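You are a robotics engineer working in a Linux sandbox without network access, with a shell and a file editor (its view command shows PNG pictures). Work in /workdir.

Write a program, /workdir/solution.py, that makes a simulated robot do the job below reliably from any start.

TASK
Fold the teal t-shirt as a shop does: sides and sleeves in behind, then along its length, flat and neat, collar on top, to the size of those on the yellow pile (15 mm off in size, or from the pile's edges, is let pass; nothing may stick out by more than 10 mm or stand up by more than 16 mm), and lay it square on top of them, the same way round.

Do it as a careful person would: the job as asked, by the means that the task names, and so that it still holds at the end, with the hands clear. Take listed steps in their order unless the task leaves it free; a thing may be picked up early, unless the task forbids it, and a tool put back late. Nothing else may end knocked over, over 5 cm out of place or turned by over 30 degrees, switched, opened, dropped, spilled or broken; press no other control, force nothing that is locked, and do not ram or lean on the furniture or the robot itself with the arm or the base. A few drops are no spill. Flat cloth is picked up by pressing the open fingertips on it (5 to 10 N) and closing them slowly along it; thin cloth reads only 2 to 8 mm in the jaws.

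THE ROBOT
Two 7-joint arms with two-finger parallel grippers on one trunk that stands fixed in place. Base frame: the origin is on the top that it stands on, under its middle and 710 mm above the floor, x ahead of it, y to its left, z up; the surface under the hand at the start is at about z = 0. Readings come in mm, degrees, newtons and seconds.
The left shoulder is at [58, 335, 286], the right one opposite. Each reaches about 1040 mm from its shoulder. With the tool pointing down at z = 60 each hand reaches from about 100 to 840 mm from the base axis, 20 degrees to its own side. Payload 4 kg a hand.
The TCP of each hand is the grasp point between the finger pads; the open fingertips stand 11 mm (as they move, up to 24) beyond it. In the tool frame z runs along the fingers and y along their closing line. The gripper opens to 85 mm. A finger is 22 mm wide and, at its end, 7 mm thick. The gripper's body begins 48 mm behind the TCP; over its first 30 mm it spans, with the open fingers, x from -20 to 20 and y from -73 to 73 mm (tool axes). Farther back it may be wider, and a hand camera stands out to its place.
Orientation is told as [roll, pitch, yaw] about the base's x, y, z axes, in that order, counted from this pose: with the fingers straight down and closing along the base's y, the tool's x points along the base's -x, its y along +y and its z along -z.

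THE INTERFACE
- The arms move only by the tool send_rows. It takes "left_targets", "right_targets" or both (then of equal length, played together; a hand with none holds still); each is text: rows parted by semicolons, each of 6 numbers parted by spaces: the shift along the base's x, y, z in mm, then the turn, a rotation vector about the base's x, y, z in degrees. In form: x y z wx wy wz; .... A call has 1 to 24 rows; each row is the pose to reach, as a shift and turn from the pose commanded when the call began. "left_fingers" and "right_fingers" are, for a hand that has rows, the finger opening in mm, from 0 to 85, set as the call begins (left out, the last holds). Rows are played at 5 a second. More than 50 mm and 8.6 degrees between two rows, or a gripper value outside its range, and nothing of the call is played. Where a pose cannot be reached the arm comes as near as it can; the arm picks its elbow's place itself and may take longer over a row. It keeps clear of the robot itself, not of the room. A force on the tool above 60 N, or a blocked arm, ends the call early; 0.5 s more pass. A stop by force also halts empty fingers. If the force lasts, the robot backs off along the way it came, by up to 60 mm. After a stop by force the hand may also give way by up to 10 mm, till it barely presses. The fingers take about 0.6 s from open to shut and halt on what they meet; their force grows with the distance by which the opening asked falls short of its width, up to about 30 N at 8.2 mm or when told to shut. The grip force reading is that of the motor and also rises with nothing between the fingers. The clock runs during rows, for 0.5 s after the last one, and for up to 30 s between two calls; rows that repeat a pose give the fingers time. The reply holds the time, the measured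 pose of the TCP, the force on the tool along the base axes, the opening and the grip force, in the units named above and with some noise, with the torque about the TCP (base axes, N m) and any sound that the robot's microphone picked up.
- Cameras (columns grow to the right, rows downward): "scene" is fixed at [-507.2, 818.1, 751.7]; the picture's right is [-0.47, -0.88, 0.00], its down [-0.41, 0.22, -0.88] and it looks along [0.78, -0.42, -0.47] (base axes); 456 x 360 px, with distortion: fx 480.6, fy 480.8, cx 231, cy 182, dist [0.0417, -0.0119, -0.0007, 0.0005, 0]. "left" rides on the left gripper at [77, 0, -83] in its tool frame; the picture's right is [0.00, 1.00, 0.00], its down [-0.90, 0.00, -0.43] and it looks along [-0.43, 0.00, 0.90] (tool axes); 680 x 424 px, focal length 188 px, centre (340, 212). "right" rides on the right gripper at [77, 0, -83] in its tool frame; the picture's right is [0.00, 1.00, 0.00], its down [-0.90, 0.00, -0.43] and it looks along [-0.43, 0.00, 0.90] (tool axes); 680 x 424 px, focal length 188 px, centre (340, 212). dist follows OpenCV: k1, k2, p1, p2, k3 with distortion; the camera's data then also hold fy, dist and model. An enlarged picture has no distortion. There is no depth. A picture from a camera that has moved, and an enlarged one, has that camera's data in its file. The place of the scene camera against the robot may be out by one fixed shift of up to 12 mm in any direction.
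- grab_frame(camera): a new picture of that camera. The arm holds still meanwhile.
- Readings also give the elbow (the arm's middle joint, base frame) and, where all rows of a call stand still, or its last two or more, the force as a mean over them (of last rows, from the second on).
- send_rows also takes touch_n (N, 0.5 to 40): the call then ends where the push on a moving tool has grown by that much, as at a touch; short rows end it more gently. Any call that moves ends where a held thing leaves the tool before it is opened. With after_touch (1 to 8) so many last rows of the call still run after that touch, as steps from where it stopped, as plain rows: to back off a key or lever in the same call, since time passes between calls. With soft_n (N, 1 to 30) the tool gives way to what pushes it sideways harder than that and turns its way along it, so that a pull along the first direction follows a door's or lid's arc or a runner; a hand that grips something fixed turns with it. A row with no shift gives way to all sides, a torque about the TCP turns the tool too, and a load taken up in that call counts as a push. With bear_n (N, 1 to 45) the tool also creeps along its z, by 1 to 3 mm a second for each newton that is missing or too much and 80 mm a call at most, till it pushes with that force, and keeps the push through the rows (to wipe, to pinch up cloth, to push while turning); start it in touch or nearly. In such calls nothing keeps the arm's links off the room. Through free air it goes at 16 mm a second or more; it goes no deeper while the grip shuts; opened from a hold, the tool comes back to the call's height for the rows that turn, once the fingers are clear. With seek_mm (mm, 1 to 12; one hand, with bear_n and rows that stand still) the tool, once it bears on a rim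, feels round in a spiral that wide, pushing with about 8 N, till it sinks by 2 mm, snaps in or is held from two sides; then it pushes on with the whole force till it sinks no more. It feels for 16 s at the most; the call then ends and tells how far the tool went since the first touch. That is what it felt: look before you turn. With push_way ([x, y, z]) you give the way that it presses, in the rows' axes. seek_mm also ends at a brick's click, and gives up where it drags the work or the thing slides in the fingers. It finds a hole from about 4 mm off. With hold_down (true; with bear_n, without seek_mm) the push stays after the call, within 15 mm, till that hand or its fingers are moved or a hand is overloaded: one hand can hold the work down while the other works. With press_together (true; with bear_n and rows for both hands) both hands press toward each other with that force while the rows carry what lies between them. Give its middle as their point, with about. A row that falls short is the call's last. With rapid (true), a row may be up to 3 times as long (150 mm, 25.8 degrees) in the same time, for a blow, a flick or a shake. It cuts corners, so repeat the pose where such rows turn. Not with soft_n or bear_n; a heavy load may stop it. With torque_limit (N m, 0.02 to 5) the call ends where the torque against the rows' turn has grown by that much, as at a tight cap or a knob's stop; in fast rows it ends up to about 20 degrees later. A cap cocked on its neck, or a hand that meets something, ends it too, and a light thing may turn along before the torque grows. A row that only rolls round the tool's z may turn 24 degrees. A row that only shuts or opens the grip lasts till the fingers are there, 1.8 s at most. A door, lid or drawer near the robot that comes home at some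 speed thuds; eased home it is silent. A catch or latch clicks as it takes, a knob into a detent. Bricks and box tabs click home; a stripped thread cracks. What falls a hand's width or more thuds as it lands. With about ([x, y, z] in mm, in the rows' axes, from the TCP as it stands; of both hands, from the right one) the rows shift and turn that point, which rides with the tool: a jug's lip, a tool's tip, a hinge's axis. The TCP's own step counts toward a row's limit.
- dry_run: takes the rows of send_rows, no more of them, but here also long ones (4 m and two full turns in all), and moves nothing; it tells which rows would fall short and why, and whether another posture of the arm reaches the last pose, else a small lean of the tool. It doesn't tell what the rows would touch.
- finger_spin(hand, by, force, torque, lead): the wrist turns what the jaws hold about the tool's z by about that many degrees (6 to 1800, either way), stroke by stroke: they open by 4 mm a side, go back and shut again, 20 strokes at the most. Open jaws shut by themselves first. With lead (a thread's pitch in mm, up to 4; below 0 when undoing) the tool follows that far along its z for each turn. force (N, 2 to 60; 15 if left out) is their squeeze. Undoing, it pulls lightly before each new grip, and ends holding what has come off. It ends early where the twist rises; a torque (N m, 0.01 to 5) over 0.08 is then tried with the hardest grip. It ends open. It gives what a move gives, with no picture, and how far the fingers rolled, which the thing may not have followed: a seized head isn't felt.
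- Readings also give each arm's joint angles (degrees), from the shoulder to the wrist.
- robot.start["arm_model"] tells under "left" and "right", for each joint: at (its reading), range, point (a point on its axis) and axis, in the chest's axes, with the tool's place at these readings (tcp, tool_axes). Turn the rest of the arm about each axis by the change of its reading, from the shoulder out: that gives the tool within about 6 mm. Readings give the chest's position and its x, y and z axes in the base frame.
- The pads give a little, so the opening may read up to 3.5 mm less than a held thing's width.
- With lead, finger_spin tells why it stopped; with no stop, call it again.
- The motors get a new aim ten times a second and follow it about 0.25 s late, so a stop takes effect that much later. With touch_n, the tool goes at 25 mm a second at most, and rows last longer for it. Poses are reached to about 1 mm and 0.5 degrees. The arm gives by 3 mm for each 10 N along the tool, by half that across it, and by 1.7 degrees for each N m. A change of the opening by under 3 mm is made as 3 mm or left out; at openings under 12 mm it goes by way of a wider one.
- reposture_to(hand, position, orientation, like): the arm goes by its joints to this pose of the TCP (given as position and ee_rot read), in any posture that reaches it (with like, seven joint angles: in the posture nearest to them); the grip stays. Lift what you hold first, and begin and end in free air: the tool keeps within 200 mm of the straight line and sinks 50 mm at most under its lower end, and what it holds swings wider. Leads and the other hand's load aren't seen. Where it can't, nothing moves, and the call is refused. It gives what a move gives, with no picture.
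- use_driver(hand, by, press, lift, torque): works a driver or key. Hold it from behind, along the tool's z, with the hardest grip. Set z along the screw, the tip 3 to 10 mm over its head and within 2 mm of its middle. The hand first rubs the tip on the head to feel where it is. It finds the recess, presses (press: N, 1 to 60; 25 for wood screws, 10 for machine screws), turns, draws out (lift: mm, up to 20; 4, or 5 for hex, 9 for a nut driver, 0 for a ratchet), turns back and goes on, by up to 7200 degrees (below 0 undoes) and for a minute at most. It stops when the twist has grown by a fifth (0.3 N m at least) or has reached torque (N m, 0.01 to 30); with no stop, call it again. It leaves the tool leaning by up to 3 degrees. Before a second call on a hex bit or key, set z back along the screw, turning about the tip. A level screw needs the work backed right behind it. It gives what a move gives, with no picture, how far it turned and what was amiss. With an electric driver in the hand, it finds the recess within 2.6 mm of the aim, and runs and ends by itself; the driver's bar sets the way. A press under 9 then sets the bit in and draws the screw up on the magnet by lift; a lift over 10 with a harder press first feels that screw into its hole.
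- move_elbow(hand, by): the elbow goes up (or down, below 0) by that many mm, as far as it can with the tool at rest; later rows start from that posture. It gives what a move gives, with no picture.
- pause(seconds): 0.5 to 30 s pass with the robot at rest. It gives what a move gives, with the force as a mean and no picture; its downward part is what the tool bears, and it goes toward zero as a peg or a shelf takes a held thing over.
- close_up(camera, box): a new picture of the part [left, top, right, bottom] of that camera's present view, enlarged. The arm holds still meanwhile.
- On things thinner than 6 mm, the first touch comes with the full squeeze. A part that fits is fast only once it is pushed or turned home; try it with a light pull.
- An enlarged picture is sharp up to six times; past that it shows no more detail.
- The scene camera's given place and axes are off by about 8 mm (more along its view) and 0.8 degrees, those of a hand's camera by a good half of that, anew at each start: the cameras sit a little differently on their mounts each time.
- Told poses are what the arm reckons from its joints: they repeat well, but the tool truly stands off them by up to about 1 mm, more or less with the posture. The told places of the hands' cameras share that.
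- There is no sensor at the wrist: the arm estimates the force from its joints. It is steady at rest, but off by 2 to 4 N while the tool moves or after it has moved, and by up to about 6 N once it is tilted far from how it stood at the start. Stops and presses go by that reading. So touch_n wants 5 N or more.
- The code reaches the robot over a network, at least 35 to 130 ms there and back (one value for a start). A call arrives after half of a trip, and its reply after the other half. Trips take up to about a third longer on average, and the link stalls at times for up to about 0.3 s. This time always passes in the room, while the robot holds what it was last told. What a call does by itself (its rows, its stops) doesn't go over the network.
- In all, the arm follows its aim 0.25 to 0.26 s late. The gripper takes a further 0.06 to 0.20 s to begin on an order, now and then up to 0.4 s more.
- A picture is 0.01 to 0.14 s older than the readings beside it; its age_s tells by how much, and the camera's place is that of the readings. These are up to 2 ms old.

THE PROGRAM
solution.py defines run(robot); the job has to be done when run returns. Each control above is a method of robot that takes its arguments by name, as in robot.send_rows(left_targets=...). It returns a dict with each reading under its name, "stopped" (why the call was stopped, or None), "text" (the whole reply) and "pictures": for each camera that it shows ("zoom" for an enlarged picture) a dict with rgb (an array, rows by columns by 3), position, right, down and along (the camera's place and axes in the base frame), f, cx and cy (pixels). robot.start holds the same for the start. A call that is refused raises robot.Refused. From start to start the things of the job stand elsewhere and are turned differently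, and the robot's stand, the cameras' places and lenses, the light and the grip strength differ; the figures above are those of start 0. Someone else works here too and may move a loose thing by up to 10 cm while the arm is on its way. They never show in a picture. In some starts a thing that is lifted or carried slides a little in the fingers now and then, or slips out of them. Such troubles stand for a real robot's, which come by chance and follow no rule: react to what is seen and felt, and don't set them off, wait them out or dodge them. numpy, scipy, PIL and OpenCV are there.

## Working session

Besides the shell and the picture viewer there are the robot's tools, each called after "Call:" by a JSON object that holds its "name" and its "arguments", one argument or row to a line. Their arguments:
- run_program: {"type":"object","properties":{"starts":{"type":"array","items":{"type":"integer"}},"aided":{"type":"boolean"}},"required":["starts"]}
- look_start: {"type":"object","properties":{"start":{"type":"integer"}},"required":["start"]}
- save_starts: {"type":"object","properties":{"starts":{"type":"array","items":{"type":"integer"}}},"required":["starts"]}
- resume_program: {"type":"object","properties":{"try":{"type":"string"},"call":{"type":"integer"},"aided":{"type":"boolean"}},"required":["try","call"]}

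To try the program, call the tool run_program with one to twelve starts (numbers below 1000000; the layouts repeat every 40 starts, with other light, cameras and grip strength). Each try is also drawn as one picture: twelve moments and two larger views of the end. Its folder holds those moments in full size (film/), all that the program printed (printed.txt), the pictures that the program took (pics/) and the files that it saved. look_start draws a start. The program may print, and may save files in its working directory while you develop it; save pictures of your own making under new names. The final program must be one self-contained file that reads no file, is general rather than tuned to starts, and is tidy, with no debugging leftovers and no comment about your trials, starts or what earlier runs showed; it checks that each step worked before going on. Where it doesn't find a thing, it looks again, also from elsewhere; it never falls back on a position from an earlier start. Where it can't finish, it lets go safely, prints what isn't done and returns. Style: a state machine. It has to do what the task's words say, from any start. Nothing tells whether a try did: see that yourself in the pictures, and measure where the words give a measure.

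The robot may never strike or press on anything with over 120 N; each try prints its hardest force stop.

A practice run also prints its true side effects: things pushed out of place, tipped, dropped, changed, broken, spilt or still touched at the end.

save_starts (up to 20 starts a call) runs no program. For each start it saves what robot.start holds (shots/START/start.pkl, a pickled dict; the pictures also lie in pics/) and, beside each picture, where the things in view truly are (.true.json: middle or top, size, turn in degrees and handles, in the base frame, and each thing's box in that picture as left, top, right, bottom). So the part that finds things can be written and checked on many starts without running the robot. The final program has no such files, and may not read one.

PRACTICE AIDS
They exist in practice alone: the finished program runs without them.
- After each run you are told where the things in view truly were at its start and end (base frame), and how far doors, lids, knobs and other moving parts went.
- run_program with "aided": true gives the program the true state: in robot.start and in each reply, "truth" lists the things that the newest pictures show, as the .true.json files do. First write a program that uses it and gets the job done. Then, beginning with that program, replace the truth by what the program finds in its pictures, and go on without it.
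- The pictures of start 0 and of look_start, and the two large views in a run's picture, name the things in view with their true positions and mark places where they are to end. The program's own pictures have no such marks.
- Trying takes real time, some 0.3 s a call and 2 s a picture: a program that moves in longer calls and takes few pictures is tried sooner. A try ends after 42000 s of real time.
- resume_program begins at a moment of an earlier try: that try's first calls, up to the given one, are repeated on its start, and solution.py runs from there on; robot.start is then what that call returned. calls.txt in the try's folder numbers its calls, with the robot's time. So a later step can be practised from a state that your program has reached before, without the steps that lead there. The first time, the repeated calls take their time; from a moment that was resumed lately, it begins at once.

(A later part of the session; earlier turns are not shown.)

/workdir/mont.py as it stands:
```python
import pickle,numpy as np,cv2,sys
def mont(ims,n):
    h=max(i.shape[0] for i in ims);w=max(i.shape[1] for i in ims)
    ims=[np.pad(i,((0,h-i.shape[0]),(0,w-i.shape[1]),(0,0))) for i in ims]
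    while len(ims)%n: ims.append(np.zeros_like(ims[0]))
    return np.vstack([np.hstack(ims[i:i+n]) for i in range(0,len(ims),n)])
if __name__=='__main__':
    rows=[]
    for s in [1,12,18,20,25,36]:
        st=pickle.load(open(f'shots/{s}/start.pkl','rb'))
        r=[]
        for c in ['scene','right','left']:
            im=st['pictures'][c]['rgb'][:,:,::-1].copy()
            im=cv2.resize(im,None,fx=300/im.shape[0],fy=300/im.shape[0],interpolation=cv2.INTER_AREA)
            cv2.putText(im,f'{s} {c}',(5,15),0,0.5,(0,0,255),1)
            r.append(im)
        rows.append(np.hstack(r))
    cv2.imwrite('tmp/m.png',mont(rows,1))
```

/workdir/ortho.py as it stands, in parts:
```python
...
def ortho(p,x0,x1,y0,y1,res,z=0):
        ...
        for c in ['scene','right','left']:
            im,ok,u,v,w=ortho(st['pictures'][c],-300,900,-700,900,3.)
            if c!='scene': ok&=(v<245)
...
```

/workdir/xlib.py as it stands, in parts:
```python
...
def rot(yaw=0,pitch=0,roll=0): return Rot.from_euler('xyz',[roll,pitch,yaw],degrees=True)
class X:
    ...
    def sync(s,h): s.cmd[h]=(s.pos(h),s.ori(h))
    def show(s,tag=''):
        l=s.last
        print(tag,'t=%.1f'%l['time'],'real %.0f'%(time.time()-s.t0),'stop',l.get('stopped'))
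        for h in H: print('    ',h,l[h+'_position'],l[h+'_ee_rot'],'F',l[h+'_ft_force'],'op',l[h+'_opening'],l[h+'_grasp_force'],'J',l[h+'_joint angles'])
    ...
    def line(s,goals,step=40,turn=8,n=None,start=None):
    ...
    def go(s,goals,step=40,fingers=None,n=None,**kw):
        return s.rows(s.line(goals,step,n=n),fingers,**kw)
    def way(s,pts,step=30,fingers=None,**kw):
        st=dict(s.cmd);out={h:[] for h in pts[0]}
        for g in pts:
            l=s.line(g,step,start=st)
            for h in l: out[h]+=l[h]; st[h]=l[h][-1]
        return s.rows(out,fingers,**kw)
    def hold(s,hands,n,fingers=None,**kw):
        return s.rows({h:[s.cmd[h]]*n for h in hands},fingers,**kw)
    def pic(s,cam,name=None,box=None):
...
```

View /workdir/tmp/m.png

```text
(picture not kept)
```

```bash
cd /workdir; python3 - <<'E'
import pickle,cv2,numpy as np
from ortho import *
p=pickle.load(open('runs/004_start1/shirt.pkl','rb'))
q=pickle.load(open('runs/004_start1/pilez.pkl','rb'))
im,ok,u,v,w=ortho(p,60,560,-280,280,0.6,3)
im2,*_=ortho(q,120,420,220,520,0.5,38)
im=im[:,:,::-1].copy()
for x in range(100,560,50): cv2.line(im,(0,int((560-x)/.6)),(20,int((560-x)/.6)),(0,0,255)); cv2.putText(im,str(x),(22,int((560-x)/.6)),0,.4,(0,0,255))
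for y in range(-250,280,50): cv2.line(im,(int((280-y)/.6),0),(int((280-y)/.6),20),(0,0,255)); cv2.putText(im,str(y),(int((280-y)/.6),32),0,.4,(0,0,255))
cv2.imwrite('tmp/m.png',mont([im,im2[:,:,::-1]],2)[:,:1550])
st=pickle.load(open('shots/1/start.pkl','rb'))
for p in [p,st['pictures']['right']]:
    im,ok,u,v,w=ortho(p,60,560,-280,280,1.,3)
    f=im.astype(float);m=((f[...,1]-f[...,0])>20)&((f[...,2]-f[...,0])>20)
    c=max(cv2.findContours(m.astype('u1'),cv2.RETR_EXTERNAL,cv2.CHAIN_APPROX_NONE)[0],key=cv2.contourArea)
    a=cv2.approxPolyDP(c,2.5,True)[:,0]
    P=np.c_[560-a[:,1],280-a[:,0]]-[113.5,2.5]
    t=np.radians(-1.72);U=np.array([np.cos(t),np.sin(t)]);V=np.array([-U[1],U[0]])
    print(np.round(np.c_[P@U,P@V]).tolist())
E
```

```text
[[301.0, 236.0], [294.0, 236.0], [222.0, 190.0], [235.0, 159.0], [233.0, 152.0], [8.0, 151.0], [5.0, 20.0], [8.0, -138.0], [228.0, -140.0], [234.0, -144.0], [234.0, -149.0], [222.0, -174.0], [222.0, -182.0], [290.0, -225.0], [296.0, -225.0], [306.0, -214.0], [318.0, -189.0], [305.0, -174.0], [303.0, -166.0], [283.0, -152.0], [282.0, -133.0], [287.0, -124.0], [329.0, -117.0], [354.0, -120.0], [358.0, -116.0], [380.0, -64.0], [393.0, -47.0], [381.0, -18.0], [380.0, 5.0], [383.0, 31.0], [393.0, 52.0], [383.0, 68.0], [342.0, 165.0], [317.0, 161.0], [283.0, 166.0], [276.0, 172.0], [274.0, 193.0], [293.0, 212.0], [304.0, 230.0]]
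[[301.0, 237.0], [223.0, 191.0], [238.0, 157.0], [236.0, 151.0], [114.0, 149.0], [123.0, -141.0], [236.0, -142.0], [238.0, -146.0], [223.0, -181.0], [296.0, -227.0], [312.0, -213.0], [335.0, -175.0], [385.0, -63.0], [397.0, -47.0], [386.0, -26.0], [383.0, 11.0], [389.0, 37.0], [397.0, 53.0], [388.0, 63.0], [344.0, 169.0], [315.0, 221.0]]
```

View /workdir/tmp/m.png

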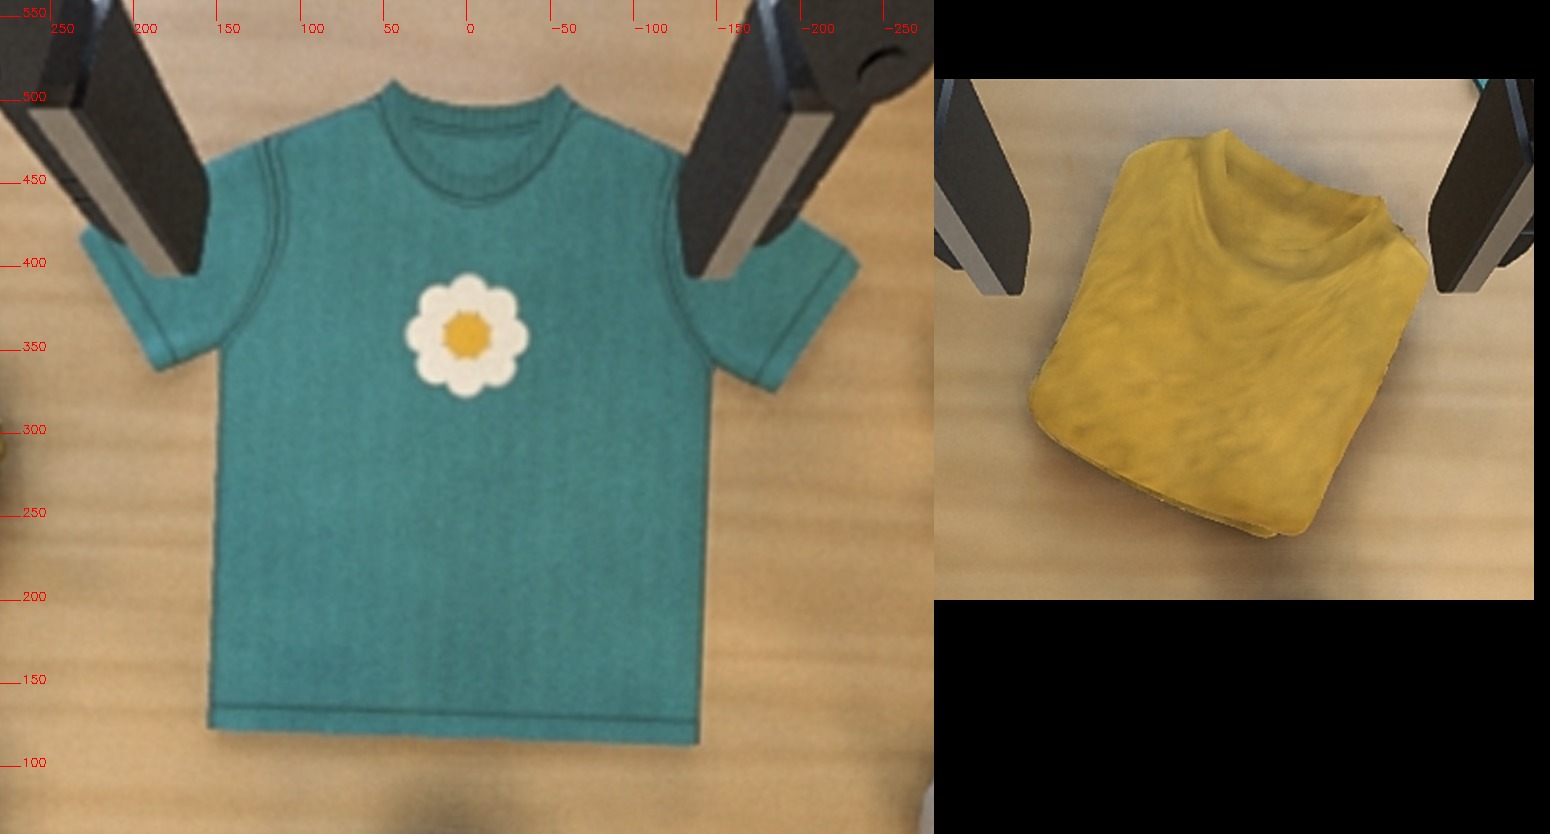

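```bash
cd /workdir; cat >> xlib.py <<'E'
def tilt(d,deg):
    "tool body leans toward horizontal direction d"
    ax=np.cross([0,0,1.],d); return Rot.from_rotvec(np.radians(deg)*ax/np.linalg.norm(ax))
def frame(robot):
    t=[t for t in robot.start['truth'] if t['name'].startswith('teal')][0]
    c=np.array(t['own_corners']);o=(c[0]+c[1])/2;o[2]=0
    U=np.array(t['neck'])-o;U[2]=0;U/=np.linalg.norm(U);V=np.cross([0,0,1],U)
    return o,U,V,np.degrees(np.arctan2(U[1],U[0]))
Z=np.array([0,0,1.])
E
cat > e2.py <<'E'
def run(robot):
    x=X(robot)
    o,U,V,a=frame(robot)
    first=robot.start['left_position'][1]>315
    P=lambda u,v,z:o+u*U+v*V+z*Z
    us={'left':345,'right':25}
    R={'left':rot(a-180),'right':rot(a)}
    op=30 if first else 40
    for s,tl in ((-1,0),(1,30)) if first else ((-1,10),(1,0)):
        G=lambda v,z,t=0:{h:(P(us[h],s*v,z),tilt(s*V,t)*R[h]) for h in H}
        x.way([G(88,120),G(88,30)],step=45,fingers={h:op for h in H}); x.show('above')
        x.go(G(88,25),n=5,bear_n=6); x.show('bear')
        x.hold(H,3,fingers={h:0 for h in H},bear_n=6); x.show('shut')
        for h in H: x.sync(h)
        x.way([G(80,50),G(-35,185)],step=25); x.show('up')
        x.pic('scene'); x.pic('left'); x.pic('right')
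        x.way([G(-35,160),G(0,125,tl/2),G(60,60,tl),G(88,29,tl)],step=15); x.show('down')
        x.pic('scene'); x.pic('left')
        x.hold(H,3,fingers={h:22 for h in H})
        x.way([G(88+25*np.tan(np.radians(tl)),55,tl),G(20,200,0)],step=35); x.show('off')
        x.pic('scene'); x.pic('left'); x.pic('right')
E
cat xlib.py e2.py > solution.py
```

```text
(no output)
```

Call:
{"name": "run_program", "arguments": {
  "starts": [25,32],
  "aided": true
}}

```text
start 25: the program crashed; ended at 3 s after 2 calls; force stops 0; side effects: none; picture: runs/005_start25/film.png
truly, at the start (base frame, mm): teal t-shirt middle [516.0, 64.0, 2.0], its own corners (two of the hem, then the upper outer ends) [[371.0, -145.0, 2.0], [672.0, -137.0, 3.0], [743.0, 171.0, 3.0], [283.0, 158.0, 3.0]], the middle of its top edge [511.0, 244.0, 2.0], 100% lying open; window handle middle [394.0, 499.0, 367.0], turned to 0.0 degrees (shut 0.0, open 90.0); folded yellow t-shirt middle [184.0, -56.0, 30.0], turned 11.0 degrees; green curl butter jar middle [850.0, -60.0, 21.0], turned -7.0 degrees; folded yellow t-shirt middle [177.0, -63.0, 10.0], turned 8.0 degrees; yellow shampoo bar box middle [843.0, 30.0, 15.0], turned -3.0 degrees
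truly, at the end (base frame, mm): teal t-shirt middle [516.0, 64.0, 2.0], its own corners (two of the hem, then the upper outer ends) [[371.0, -145.0, 2.0], [672.0, -137.0, 3.0], [743.0, 171.0, 3.0], [283.0, 158.0, 3.0]], the middle of its top edge [511.0, 244.0, 2.0], 100% lying open; window handle middle [394.0, 499.0, 367.0], turned to 0.0 degrees (shut 0.0, open 90.0); green curl butter jar middle [850.0, -60.0, 21.0], turned -7.0 degrees; yellow shampoo bar box middle [843.0, 30.0, 15.0], turned -3.0 degrees; folded yellow t-shirt middle [184.0, -56.0, 30.0], turned 11.0 degrees; folded yellow t-shirt middle [177.0, -63.0, 10.0], turned 8.0 degrees
truly, parts that move: window handle turns from 0 (shut) to 90 (open) degrees: 0 at the start, 0 to 0 on the way, 0 at the end
STOP stopped in row 6 (left hand): the arm was blocked (upper arm on something outside); the commanded pose is now the measured one
above t=2.5 real 6 stop stopped in row 6 (left hand): the arm was blocked (upper arm on something outside); the commanded pose is now the measured one
     left [488.8, 289.5, 238.0] [0.5, 0.3, -27.7] F [0.3, -0.2, 0.7] op 30.0 0.0 J [-37.2, 40.2, -74.4, 93.1, 40.0, 78.0, 164.8]
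     right [545.3, -152.8, 196.1] [0.2, 0.3, 29.3] F [0.5, 0.1, -1.2] op 30.0 0.1 J [-5.8, 42.1, -47.5, 79.9, 31.1, 71.9, 165.3]
Traceback (most recent call last):
  File "solution.py", line 85, in run
    x.go(G(88,25),n=5,bear_n=6); x.show('bear')
    ~~~~^^^^^^^^^^^^^^^^^^^^^^^
  File "solution.py", line 47, in go
    return s.rows(s.line(goals,step,n=n),fingers,**kw)
           ~~~~~~^^^^^^^^^^^^^^^^^^^^^^^^^^^^^^^^^^^^^
  File "solution.py", line 27, in rows
    s.last=s.r.send_rows(**a,**kw)
           ~~~~~~~~~~~~~^^^^^^^^^^
Refused: row 1 steps farther than a row can; nothing moved

start 32: the program crashed; ended at 3 s after 2 calls; force stops 0; side effects: none; picture: runs/005_start32/film.png
truly, at the start (base frame, mm): teal t-shirt middle [512.0, 59.0, 2.0], its own corners (two of the hem, then the upper outer ends) [[362.0, -147.0, 2.0], [663.0, -146.0, 2.0], [742.0, 160.0, 3.0], [281.0, 159.0, 3.0]], the middle of its top edge [511.0, 239.0, 2.0], 100% lying open; window handle middle [394.0, 499.0, 367.0], turned to 0.0 degrees (shut 0.0, open 90.0); folded yellow t-shirt middle [197.0, -102.0, 30.0], turned -12.0 degrees; folded yellow t-shirt middle [191.0, -109.0, 10.0], turned -14.0 degrees
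truly, at the end (base frame, mm): teal t-shirt middle [512.0, 59.0, 2.0], its own corners (two of the hem, then the upper outer ends) [[362.0, -147.0, 2.0], [663.0, -146.0, 2.0], [742.0, 160.0, 3.0], [281.0, 159.0, 3.0]], the middle of its top edge [511.0, 239.0, 2.0], 100% lying open; folded yellow t-shirt middle [197.0, -102.0, 30.0], turned -12.0 degrees; folded yellow t-shirt middle [191.0, -109.0, 10.0], turned -14.0 degrees; green curl butter jar middle [850.0, -60.0, 21.0], turned -7.0 degrees; yellow shampoo bar box middle [843.0, 30.0, 15.0], turned -3.0 degrees
truly, parts that move: window handle turns from 0 (shut) to 90 (open) degrees: 0 at the start, 0 to 0 on the way, 0 at the end
STOP stopped in row 6 (left hand): the arm was blocked (upper arm on something outside); the commanded pose is now the measured one
above t=2.5 real 7 stop stopped in row 6 (left hand): the arm was blocked (upper arm on something outside); the commanded pose is now the measured one
     left [506.5, 266.6, 237.4] [0.5, -0.1, -33.7] F [-0.8, 0.8, -0.8] op 40.0 0.1 J [-32.3, 41.9, -73.1, 89.8, 41.2, 79.0, 168.8]
     right [496.6, -140.7, 204.9] [0.1, 0.2, 33.7] F [-0.8, -0.3, -0.7] op 39.6 0.0 J [-4.3, 35.5, -45.6, 88.0, 26.5, 67.9, 167.6]
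Traceback (most recent call last):
  File "solution.py", line 85, in run
    x.go(G(88,25),n=5,bear_n=6); x.show('bear')
    ~~~~^^^^^^^^^^^^^^^^^^^^^^^
  File "solution.py", line 47, in go
    return s.rows(s.line(goals,step,n=n),fingers,**kw)
           ~~~~~~^^^^^^^^^^^^^^^^^^^^^^^^^^^^^^^^^^^^^
  File "solution.py", line 27, in rows
    s.last=s.r.send_rows(**a,**kw)
           ~~~~~~~~~~~~~^^^^^^^^^^
Refused: row 1 steps farther than a row can; nothing moved
```

View /workdir/runs/005_start25/film.png

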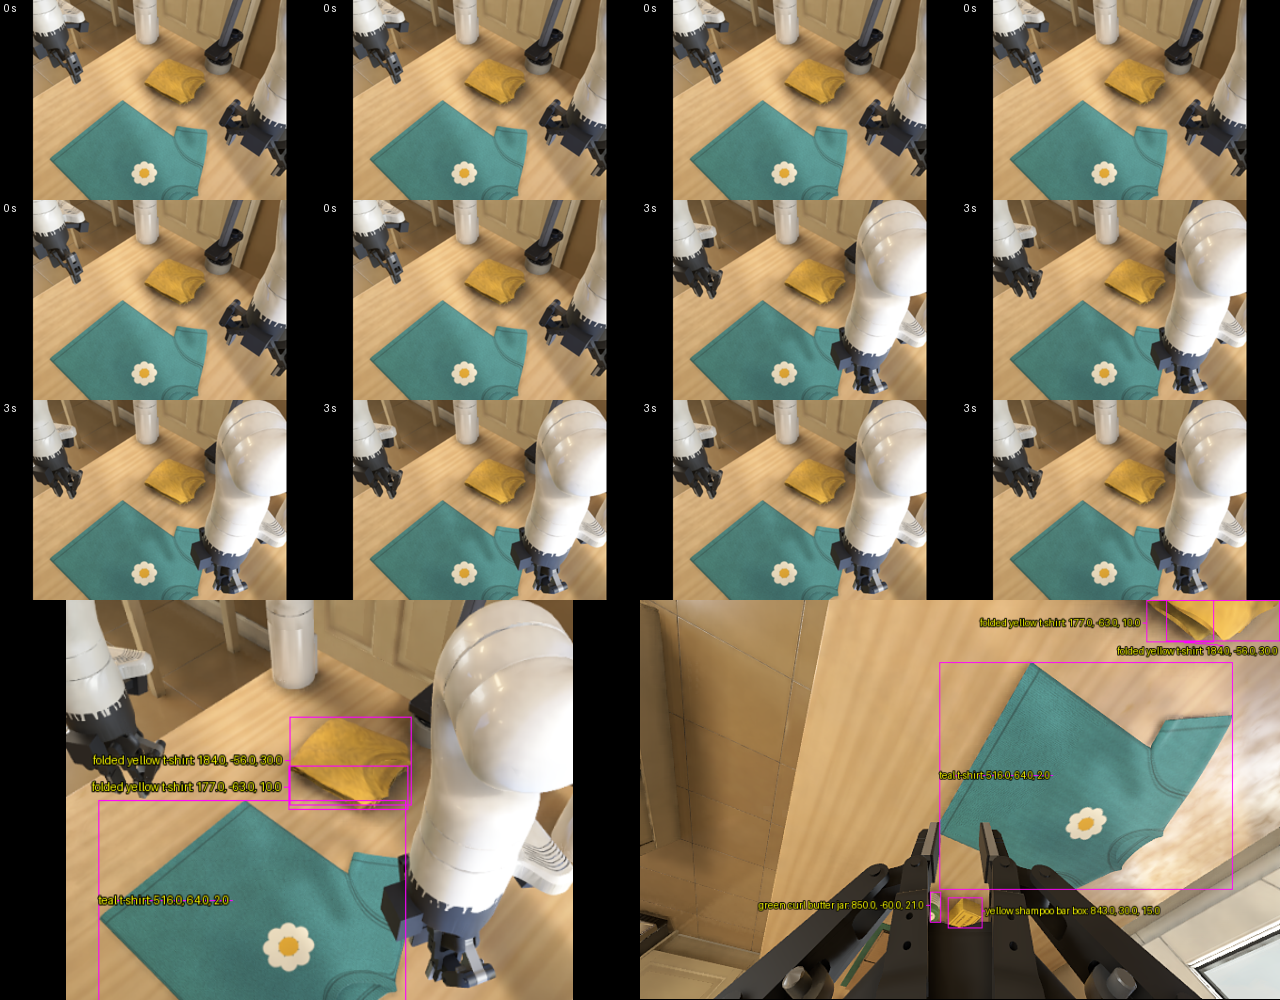

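```bash
cd /workdir; cat > kin.py <<'E'
R0=np.diag([-1.,1.,-1.])
class Arm:
    def __init__(s,start,h):
        m=start['arm_model'][h]
        c=np.array(start['chest position'],float);A=np.array(start['chest axes'],float).T
        s.at=np.array(m['at']);s.lim=np.array(m['range'])
        s.pt=np.array(m['point'])@A.T+c;s.ax=np.array(m['axis'])@A.T
        s.ax/=np.linalg.norm(s.ax,axis=1)[:,None]
        s.tcp=A@np.array(m['tcp'])+c;s.R=A@np.array(m['tool_axes']).T
    def fk(s,q):
        R=np.eye(3);t=np.zeros(3);P=[];A=[]
        M=Rot.from_rotvec(s.ax*np.radians(q-s.at)[:,None]).as_matrix()
        for i in range(7):
            P.append(R@s.pt[i]+t);A.append(R@s.ax[i])
            t=t+R@(s.pt[i]-M[i]@s.pt[i]);R=R@M[i]
        return R@s.tcp+t,R@s.R,np.array(P),np.array(A)
    def ik(s,p,r,q,w3=1.0,n=30):
        q=np.array(q,float);T=r.as_matrix()@R0
        for _ in range(n):
            t,R,P,A=s.fk(q)
            e=np.r_[(p-t)/300,Rot.from_matrix(T@R.T).as_rotvec(),-np.radians(q[2])*w3]
            J=np.vstack([np.cross(A,t-P).T/300,A.T,np.eye(7)[2]*w3])
            d=np.linalg.solve(J.T@J+1e-4*np.eye(7),J.T@e)
            d*=min(1,.4/np.abs(d).max());q+=np.degrees(d)
            if np.abs(d).max()<1e-3:break
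        return q,np.linalg.norm(e[:6])*300
    def up(s,p,r,j7=None):
        w=p-309.5*(r.as_matrix()@R0)[:,2]-s.pt[0]
        az=np.degrees(np.arctan2(w[1],w[0]))*s.ax[0][2]
        q,e=s.ik(p,r,[az,35,0,80,0,65,0]);q[6]=(q[6]+180)%360-180
        return q,e
E
cat > t.py <<'E'
exec(open('xlib.py').read());exec(open('kin.py').read())
st=pickle.load(open('shots/25/start.pkl','rb'))
for h in H:
    a=Arm(st,h)
    print(h,st[h+'_joint angles'],a.fk(np.zeros(7))[2].round(1),a.fk(np.zeros(7))[3].round(2),a.fk(np.zeros(7))[0].round(1))
    for y in (90,-90,180): print(y,[np.round(v,1) for v in a.up(np.array([600,205 if h=='left' else -115,30.]),rot(y))])
E
python3 t.py
```

```text
left [-52.2, 30.6, -81.3, 96.2, 30.8, 80.1, 146.4] [[  60.1  330.   157.5]
 [  60.1  335.3  285.8]
 [  60.1  341.7  496.2]
 [  60.   335.3  706.5]
 [  59.9  328.9  915. ]
 [  60.   328.7 1021. ]
 [  59.9  328.6 1188.4]] [[ 0.  0. -1.]
 [ 0.  1.  0.]
 [-0.  0.  1.]
 [ 0.  1. -0.]
 [ 0.  0.  1.]
 [ 0.  1. -0.]
 [ 0.  0.  1.]] [  59.9  328.6 1330.5]
90 [array([12.9, 50.4,  0. , 82.6, -0. , 47. , 77.1]), np.float64(0.0)]
-90 [array([  12.9,   50.4,    0. ,   82.6,   -0. ,   47. , -102.9]), np.float64(0.0)]
180 [array([ 12.9,  50.4,   0. ,  82.6,  -0. ,  47. , -12.9]), np.float64(0.0)]
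right [-6.5, 33.4, -42.5, 83.9, 23.1, 71.6, 141.4] [[  60.1 -330.   157.5]
 [  60.1 -335.3  285.8]
 [  60.1 -341.8  496.2]
 [  60.1 -335.4  706.6]
 [  60.1 -329.   915. ]
 [  60.1 -328.8 1020.9]
 [  60.1 -328.7 1188.4]] [[ 0.  0.  1.]
 [-0.  1.  0.]
 [-0.  0. -1.]
 [ 0.  1.  0.]
 [-0.  0. -1.]
 [-0.  1.  0.]
 [-0.  0. -1.]] [  60.1 -328.7 1330.4]
90 [array([  21.6,   53.2,    0. ,   75.8,   -0. ,   50.9, -111.6]), np.float64(0.0)]
-90 [array([21.6, 53.2,  0. , 75.8, -0. , 50.9, 68.4]), np.float64(0.0)]
180 [array([ 21.6,  53.2,   0. ,  75.8,  -0. ,  50.9, -21.6]), np.float64(0.0)]
```

```bash
cd /workdir; cat >> kin.py <<'E'
def repost(x,h,p,r):
    a=Arm(x.r.start,h);q,e=a.up(np.array(p,float),r)
    x.last=x.r.reposture_to(hand=h,position=[float(v) for v in p],orientation=[float(v) for v in r.as_euler('xyz',degrees=True)],like=[float(v) for v in q])
    print('repost',h,q.round(0),x.last['stopped'])
    x.cmd[h]=(np.array(p,float),r)
E
python3 - <<'E'
s=open('e2.py').read()
s=s.replace("R={'left':rot(a-180),'right':rot(a)}","R={'left':rot(a),'right':rot(a-180)}\n    for h in H: repost(x,h,P(us[h],-40,200),R[h]); x.show('rep')")
open('e2.py','w').write(s)
E
cat xlib.py kin.py e2.py > solution.py
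```

```text
(no output)
```

Call:
{"name": "run_program", "arguments": {
  "starts": [25,32],
  "aided": true
}}

```text
start 25: the program ran to its end; ended at 55 s after 32 calls; force stops 0; side effects: none; picture: runs/006_start25/film.png
truly, at the start (base frame, mm): teal t-shirt middle [516.0, 64.0, 2.0], its own corners (two of the hem, then the upper outer ends) [[371.0, -145.0, 2.0], [672.0, -137.0, 3.0], [743.0, 171.0, 3.0], [283.0, 158.0, 3.0]], the middle of its top edge [511.0, 244.0, 2.0], 100% lying open; window handle middle [394.0, 499.0, 367.0], turned to 0.0 degrees (shut 0.0, open 90.0); folded yellow t-shirt middle [184.0, -56.0, 30.0], turned 11.0 degrees; green curl butter jar middle [850.0, -60.0, 21.0], turned -7.0 degrees; folded yellow t-shirt middle [177.0, -63.0, 10.0], turned 8.0 degrees; yellow shampoo bar box middle [843.0, 30.0, 15.0], turned -3.0 degrees
truly, at the end (base frame, mm): teal t-shirt middle [526.0, 67.0, 8.0], its own corners (two of the hem, then the upper outer ends) [[467.0, -139.0, 2.0], [585.0, -132.0, 2.0], [495.0, 158.0, 1.0], [512.0, 165.0, 9.0]], the middle of its top edge [531.0, 246.0, 2.0], 60% lying open; folded yellow t-shirt middle [184.0, -56.0, 30.0], turned 11.0 degrees; folded yellow t-shirt middle [177.0, -63.0, 10.0], turned 8.0 degrees; green curl butter jar middle [850.0, -60.0, 21.0], turned -7.0 degrees; yellow shampoo bar box middle [843.0, 30.0, 15.0], turned -3.0 degrees
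truly, parts that move: window handle turns from 0 (shut) to 90 (open) degrees: 0 at the start, 0 to 0 on the way, 0 at the end
247.0, 65.0]}
down t=47.4 real 1243 stop None
     left [423.7, 201.7, 27.2] [-29.7, -0.1, 91.2] F [0.1, -3.6, 1.1] op 4.0 9.7 J [54.1, 42.7, 30.7, 144.9, 6.6, -28.4, 47.2]
     right [433.6, -118.7, 27.0] [29.6, 0.0, -88.1] F [1.2, -2.3, 0.6] op 3.2 35.3 J [68.6, 44.3, 35.6, 135.1, 13.5, -16.4, 31.9]
   truth {'name': 'teal t-shirt', 'centre': [526.0, 67.0, 8.0], 'corners': [[630.0, -129.0, 3.0], [616.0, 236.0, 9.0], [436.0, 228.0, 6.0], [442.0, -140.0, 5.0]], 'top_z': 28.0, 'own_corners': [[462.0, -142.0, 1.0], [585.0, -132.0, 2.0], [495.0, 158.0, 1.0], [512.0, 165.0, 9.0]], 'lies_open': 0.6, 'neck': [530.0, 245.0, 2.0]}
   truth {'name': 'teal t-shirt', 'centre': [526.0, 67.0, 8.0], 'corners': [[630.0, -129.0, 3.0], [616.0, 236.0, 9.0], [436.0, 228.0, 6.0], [442.0, -140.0, 5.0]], 'top_z': 28.0, 'own_corners': [[462.0, -142.0, 1.0], [585.0, -132.0, 2.0], [495.0, 158.0, 1.0], [512.0, 165.0, 9.0]], 'lies_open': 0.6, 'neck': [530.0, 245.0, 2.0]}
STOP stopped in row 4 (left hand): the arm was blocked (upper arm on something outside); the commanded pose is now the measured one
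off t=54.9 real 1309 stop stopped in row 4 (left hand): the arm was blocked (upper arm on something outside); the commanded pose is now the measured one
     left [444.3, 185.7, 125.4] [-16.2, -0.4, 90.3] F [0.2, -1.2, -0.2] op 22.0 0.0 J [-23.0, 49.3, -79.2, 122.3, -104.2, -62.9, 174.3]
     right [456.9, -117.0, 120.2] [15.8, 0.0, -88.4] F [0.0, -0.9, -0.2] op 22.5 0.2 J [40.3, 25.6, 8.7, 116.4, 10.3, 25.0, 50.0]
   truth {'name': 'teal t-shirt', 'centre': [526.0, 67.0, 8.0], 'corners': [[630.0, -129.0, 3.0], [616.0, 236.0, 9.0], [428.0, 220.0, 12.0], [442.0, -138.0, 13.0]], 'top_z': 28.0, 'own_corners': [[467.0, -139.0, 2.0], [585.0, -132.0, 2.0], [495.0, 158.0, 1.0], [512.0, 165.0, 9.0]], 'lies_open': 0.6, 'neck': [531.0, 246.0, 2.0]}
   truth {'name': 'teal t-shirt', 'centre': [526.0, 67.0, 8.0], 'corners': [[630.0, -129.0, 3.0], [616.0, 236.0, 9.0], [428.0, 220.0, 12.0], [442.0, -138.0, 13.0]], 'top_z': 28.0, 'own_corners': [[467.0, -139.0, 2.0], [585.0, -132.0, 2.0], [495.0, 158.0, 1.0], [512.0, 165.0, 9.0]], 'lies_open': 0.6, 'neck': [531.0, 246.0, 2.0]}
   truth {'name': 'teal t-shirt', 'centre': [526.0, 67.0, 8.0], 'corners': [[630.0, -129.0, 3.0], [616.0, 236.0, 9.0], [428.0, 220.0, 12.0], [442.0, -138.0, 13.0]], 'top_z': 28.0, 'own_corners': [[467.0, -139.0, 2.0], [585.0, -132.0, 2.0], [495.0, 158.0, 1.0], [512.0, 165.0, 9.0]], 'lies_open': 0.6, 'neck': [531.0, 246.0, 2.0]}

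start 32: the program ran to its end; ended at 50 s after 32 calls; force stops 0; side effects: none; picture: runs/006_start32/film.png
truly, at the start (base frame, mm): teal t-shirt middle [512.0, 59.0, 2.0], its own corners (two of the hem, then the upper outer ends) [[362.0, -147.0, 2.0], [663.0, -146.0, 2.0], [742.0, 160.0, 3.0], [281.0, 159.0, 3.0]], the middle of its top edge [511.0, 239.0, 2.0], 100% lying open; window handle middle [394.0, 499.0, 367.0], turned to 0.0 degrees (shut 0.0, open 90.0); folded yellow t-shirt middle [197.0, -102.0, 30.0], turned -12.0 degrees; folded yellow t-shirt middle [191.0, -109.0, 10.0], turned -14.0 degrees
truly, at the end (base frame, mm): teal t-shirt middle [508.0, 60.0, 7.0], its own corners (two of the hem, then the upper outer ends) [[430.0, -144.0, 2.0], [562.0, -143.0, 2.0], [498.0, 148.0, 1.0], [505.0, 160.0, 6.0]], the middle of its top edge [516.0, 236.0, 2.0], 61% lying open; folded yellow t-shirt middle [197.0, -102.0, 30.0], turned -12.0 degrees; folded yellow t-shirt middle [191.0, -109.0, 10.0], turned -14.0 degrees; window handle middle [394.0, 499.0, 367.0], turned to 0.0 degrees (shut 0.0, open 90.0); green curl butter jar middle [850.0, -60.0, 21.0], turned -7.0 degrees; yellow shampoo bar box middle [843.0, 30.0, 15.0], turned -3.0 degrees
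truly, parts that move: window handle turns from 0 (shut) to 90 (open) degrees: 0 at the start, 0 to 0 on the way, 0 at the end
'corners': [[608.0, -139.0, 14.0], [602.0, 225.0, 8.0], [558.0, 250.0, 117.0], [536.0, -144.0, 149.0]], 'top_z': 171.0, 'own_corners': [[538.0, -144.0, 137.0], [562.0, -143.0, 2.0], [499.0, 150.0, 1.0], [532.0, 165.0, 54.0]], 'lies_open': 0.26, 'neck': [561.0, 237.0, 66.0]}
down t=45.2 real 993 stop None
     left [423.3, 198.1, 27.9] [-0.3, 0.0, 90.1] F [1.4, 0.0, 1.7] op 3.6 11.2 J [18.6, 36.9, -1.7, 118.1, 2.6, 24.7, 67.5]
     right [424.9, -122.2, 28.6] [0.2, -0.2, -89.5] F [1.7, -0.8, 4.5] op 3.6 11.5 J [28.3, 39.2, -2.1, 111.5, 3.3, 29.2, 57.8]
   truth {'name': 'teal t-shirt', 'centre': [507.0, 60.0, 7.0], 'corners': [[608.0, -140.0, 15.0], [604.0, 220.0, 2.0], [428.0, 228.0, 1.0], [413.0, -143.0, 2.0]], 'top_z': 25.0, 'own_corners': [[424.0, -144.0, 1.0], [562.0, -143.0, 1.0], [499.0, 149.0, 1.0], [504.0, 161.0, 6.0]], 'lies_open': 0.6, 'neck': [515.0, 237.0, 2.0]}
   truth {'name': 'teal t-shirt', 'centre': [507.0, 60.0, 7.0], 'corners': [[608.0, -140.0, 15.0], [604.0, 220.0, 2.0], [428.0, 228.0, 1.0], [413.0, -143.0, 2.0]], 'top_z': 25.0, 'own_corners': [[424.0, -144.0, 1.0], [562.0, -143.0, 1.0], [499.0, 149.0, 1.0], [504.0, 161.0, 6.0]], 'lies_open': 0.6, 'neck': [515.0, 237.0, 2.0]}
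off t=50.0 real 1089 stop None
     left [490.1, 199.1, 197.9] [0.2, 0.3, 90.1] F [-0.1, -0.5, -0.9] op 21.6 0.1 J [13.4, 25.4, -4.4, 95.1, 1.7, 59.7, 71.6]
     right [491.6, -122.0, 197.4] [-0.2, -0.2, -89.5] F [-1.6, -0.8, -0.9] op 21.6 0.1 J [22.7, 29.0, -4.4, 89.0, 2.5, 62.3, 62.7]
   truth {'name': 'teal t-shirt', 'centre': [508.0, 60.0, 7.0], 'corners': [[608.0, -139.0, 14.0], [604.0, 220.0, 1.0], [417.0, 215.0, 24.0], [412.0, -140.0, 22.0]], 'top_z': 25.0, 'own_corners': [[430.0, -144.0, 2.0], [562.0, -143.0, 2.0], [498.0, 148.0, 1.0], [505.0, 160.0, 6.0]], 'lies_open': 0.61, 'neck': [516.0, 236.0, 2.0]}
   truth {'name': 'teal t-shirt', 'centre': [508.0, 60.0, 7.0], 'corners': [[608.0, -139.0, 14.0], [604.0, 220.0, 1.0], [417.0, 215.0, 24.0], [412.0, -140.0, 22.0]], 'top_z': 25.0, 'own_corners': [[430.0, -144.0, 2.0], [562.0, -143.0, 2.0], [498.0, 148.0, 1.0], [505.0, 160.0, 6.0]], 'lies_open': 0.61, 'neck': [516.0, 236.0, 2.0]}
   truth {'name': 'teal t-shirt', 'centre': [508.0, 60.0, 7.0], 'corners': [[608.0, -139.0, 14.0], [604.0, 220.0, 1.0], [417.0, 215.0, 24.0], [412.0, -140.0, 22.0]], 'top_z': 25.0, 'own_corners': [[430.0, -144.0, 2.0], [562.0, -143.0, 2.0], [498.0, 148.0, 1.0], [505.0, 160.0, 6.0]], 'lies_open': 0.61, 'neck': [516.0, 236.0, 2.0]}
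```

```bash
cd /workdir; cat > pm.py <<'E'
import cv2,glob,sys,os
from mont import mont
d=sys.argv[1]; pat=sys.argv[2].split(','); n=int(sys.argv[3]) if len(sys.argv)>3 else 3; sc=float(sys.argv[4]) if len(sys.argv)>4 else 1
fs=[f for f in sorted(glob.glob(d+'/pics/*.png')) if any(p in os.path.basename(f) for p in pat)]
ims=[]
for f in fs:
    im=cv2.imread(f); im=cv2.resize(im,None,fx=sc,fy=sc,interpolation=cv2.INTER_AREA); cv2.putText(im,os.path.basename(f),(5,15),0,.5,(0,0,255),1); ims.append(im)
cv2.imwrite('tmp/m.png',mont(ims,n))
E
for s in 25 32; do grep -v truth runs/006_start$s/printed.txt | grep -E 'real|STOP|repost'| cut -c1-200; done; grep -v truth runs/006_start25/printed.txt | tail -22 | cut -c1-200;  python3 - <<'E'
import cv2,glob
from mont import mont
ims=[]
for s in (25,32):
    ims+=[cv2.imread(f) for f in sorted(glob.glob(f'runs/006_start{s}/pics/*scene.png'))[1:]]
cv2.imwrite('tmp/m.png',mont(ims,3))
E
```

```text
repost left [14. 32. -0. 83. -0. 65. 74.] None
rep t=4.4 real 13 stop None
repost right [23. 37. -0. 74. -0. 69. 68.] None
rep t=8.9 real 27 stop None
above t=11.3 real 59 stop None
bear t=12.9 real 103 stop None
shut t=19.0 real 316 stop None
up t=22.3 real 433 stop None
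down t=26.4 real 660 stop None
off t=31.0 real 754 stop None
above t=33.0 real 765 stop None
bear t=34.6 real 804 stop None
shut t=40.6 real 996 stop None
up t=43.4 real 1100 stop None
down t=47.4 real 1243 stop None
STOP stopped in row 4 (left hand): the arm was blocked (upper arm on something outside); the commanded pose is now the measured one
off t=54.9 real 1309 stop stopped in row 4 (left hand): the arm was blocked (upper arm on something outside); the commanded pose is now the measured one
repost left [15. 32. -0. 83.  0. 65. 75.] None
rep t=4.4 real 14 stop None
repost right [23. 35. -0. 77.  0. 68. 67.] None
rep t=8.8 real 30 stop None
above t=10.4 real 42 stop None
bear t=12.0 real 85 stop None
shut t=18.0 real 279 stop None
up t=20.7 real 356 stop None
down t=24.6 real 448 stop None
off t=29.2 real 567 stop None
above t=31.1 real 578 stop None
bear t=32.7 real 614 stop None
shut t=38.7 real 798 stop None
up t=41.3 real 885 stop None
down t=45.2 real 993 stop None
off t=50.0 real 1089 stop None
off t=31.0 real 754 stop None
     left [530.2, 205.2, 196.0] [0.3, -0.2, 91.6] F [0.3, -0.1, -0.1] op 21.5 0.1 J [12.5, 30.0, -3.5, 87.6, 2.1, 62.8, 71.8]
     right [537.9, -116.9, 194.9] [0.1, 0.1, -88.5] F [0.8, 0.7, 0.4] op 22.5 0.0 J [22.0, 34.3, -3.2, 80.0, 1.9, 65.6, 66.1]
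above t=33.0 real 765 stop None
     left [422.7, 202.0, 26.8] [0.4, -0.2, 91.6] F [0.1, -0.4, 1.0] op 29.5 0.0 J [17.8, 37.3, -2.0, 117.7, 3.0, 25.5, 66.2]
     right [431.4, -119.8, 25.9] [0.0, 0.0, -88.5] F [0.7, -0.7, 3.7] op 30.5 0.1 J [27.7, 40.1, -2.3, 110.2, 3.0, 29.8, 59.4]
bear t=34.6 real 804 stop None
     left [423.3, 201.8, 25.4] [0.2, -0.1, 91.6] F [-0.9, -0.1, 8.2] op 30.0 0.4 J [17.8, 37.4, -2.1, 117.9, 3.0, 25.0, 66.2]
     right [431.4, -119.8, 25.5] [0.1, 0.1, -88.5] F [0.9, -0.5, 8.1] op 30.5 0.2 J [27.6, 40.1, -2.4, 110.3, 3.0, 29.5, 59.4]
shut t=40.6 real 996 stop None
     left [423.2, 201.9, 26.2] [0.0, -0.3, 91.6] F [-0.2, -0.3, 5.8] op 4.0 10.4 J [18.2, 37.2, -1.8, 118.1, 3.3, 24.9, 65.8]
     right [430.9, -119.8, 26.4] [0.1, -0.1, -88.6] F [0.0, 0.1, 5.8] op 3.5 34.9 J [28.0, 40.0, -2.2, 110.2, 3.1, 29.9, 59.1]
up t=43.4 real 1100 stop None
     left [546.8, 205.3, 182.4] [0.4, 0.0, 91.6] F [-1.0, -0.9, -0.3] op 3.5 10.3 J [11.4, 32.9, -4.4, 85.3, 2.5, 62.3, 72.1]
     right [555.9, -115.3, 182.6] [-0.4, 0.1, -88.1] F [0.4, 1.4, -0.5] op 3.2 34.8 J [20.6, 37.6, -4.5, 76.6, 2.7, 66.3, 66.6]
down t=47.4 real 1243 stop None
     left [423.7, 201.7, 27.2] [-29.7, -0.1, 91.2] F [0.1, -3.6, 1.1] op 4.0 9.7 J [54.1, 42.7, 30.7, 144.9, 6.6, -28.4, 47.2]
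     right [433.6, -118.7, 27.0] [29.6, 0.0, -88.1] F [1.2, -2.3, 0.6] op 3.2 35.3 J [68.6, 44.3, 35.6, 135.1, 13.5, -16.4, 31.9]
STOP stopped in row 4 (left hand): the arm was blocked (upper arm on something outside); the commanded pose is now the measured one
off t=54.9 real 1309 stop stopped in row 4 (left hand): the arm was blocked (upper arm on something outside); the commanded pose is now the measured one
     left [444.3, 185.7, 125.4] [-16.2, -0.4, 90.3] F [0.2, -1.2, -0.2] op 22.0 0.0 J [-23.0, 49.3, -79.2, 122.3, -104.2, -62.9, 174.3]
     right [456.9, -117.0, 120.2] [15.8, 0.0, -88.4] F [0.0, -0.9, -0.2] op 22.5 0.2 J [40.3, 25.6, 8.7, 116.4, 10.3, 25.0, 50.0]
```

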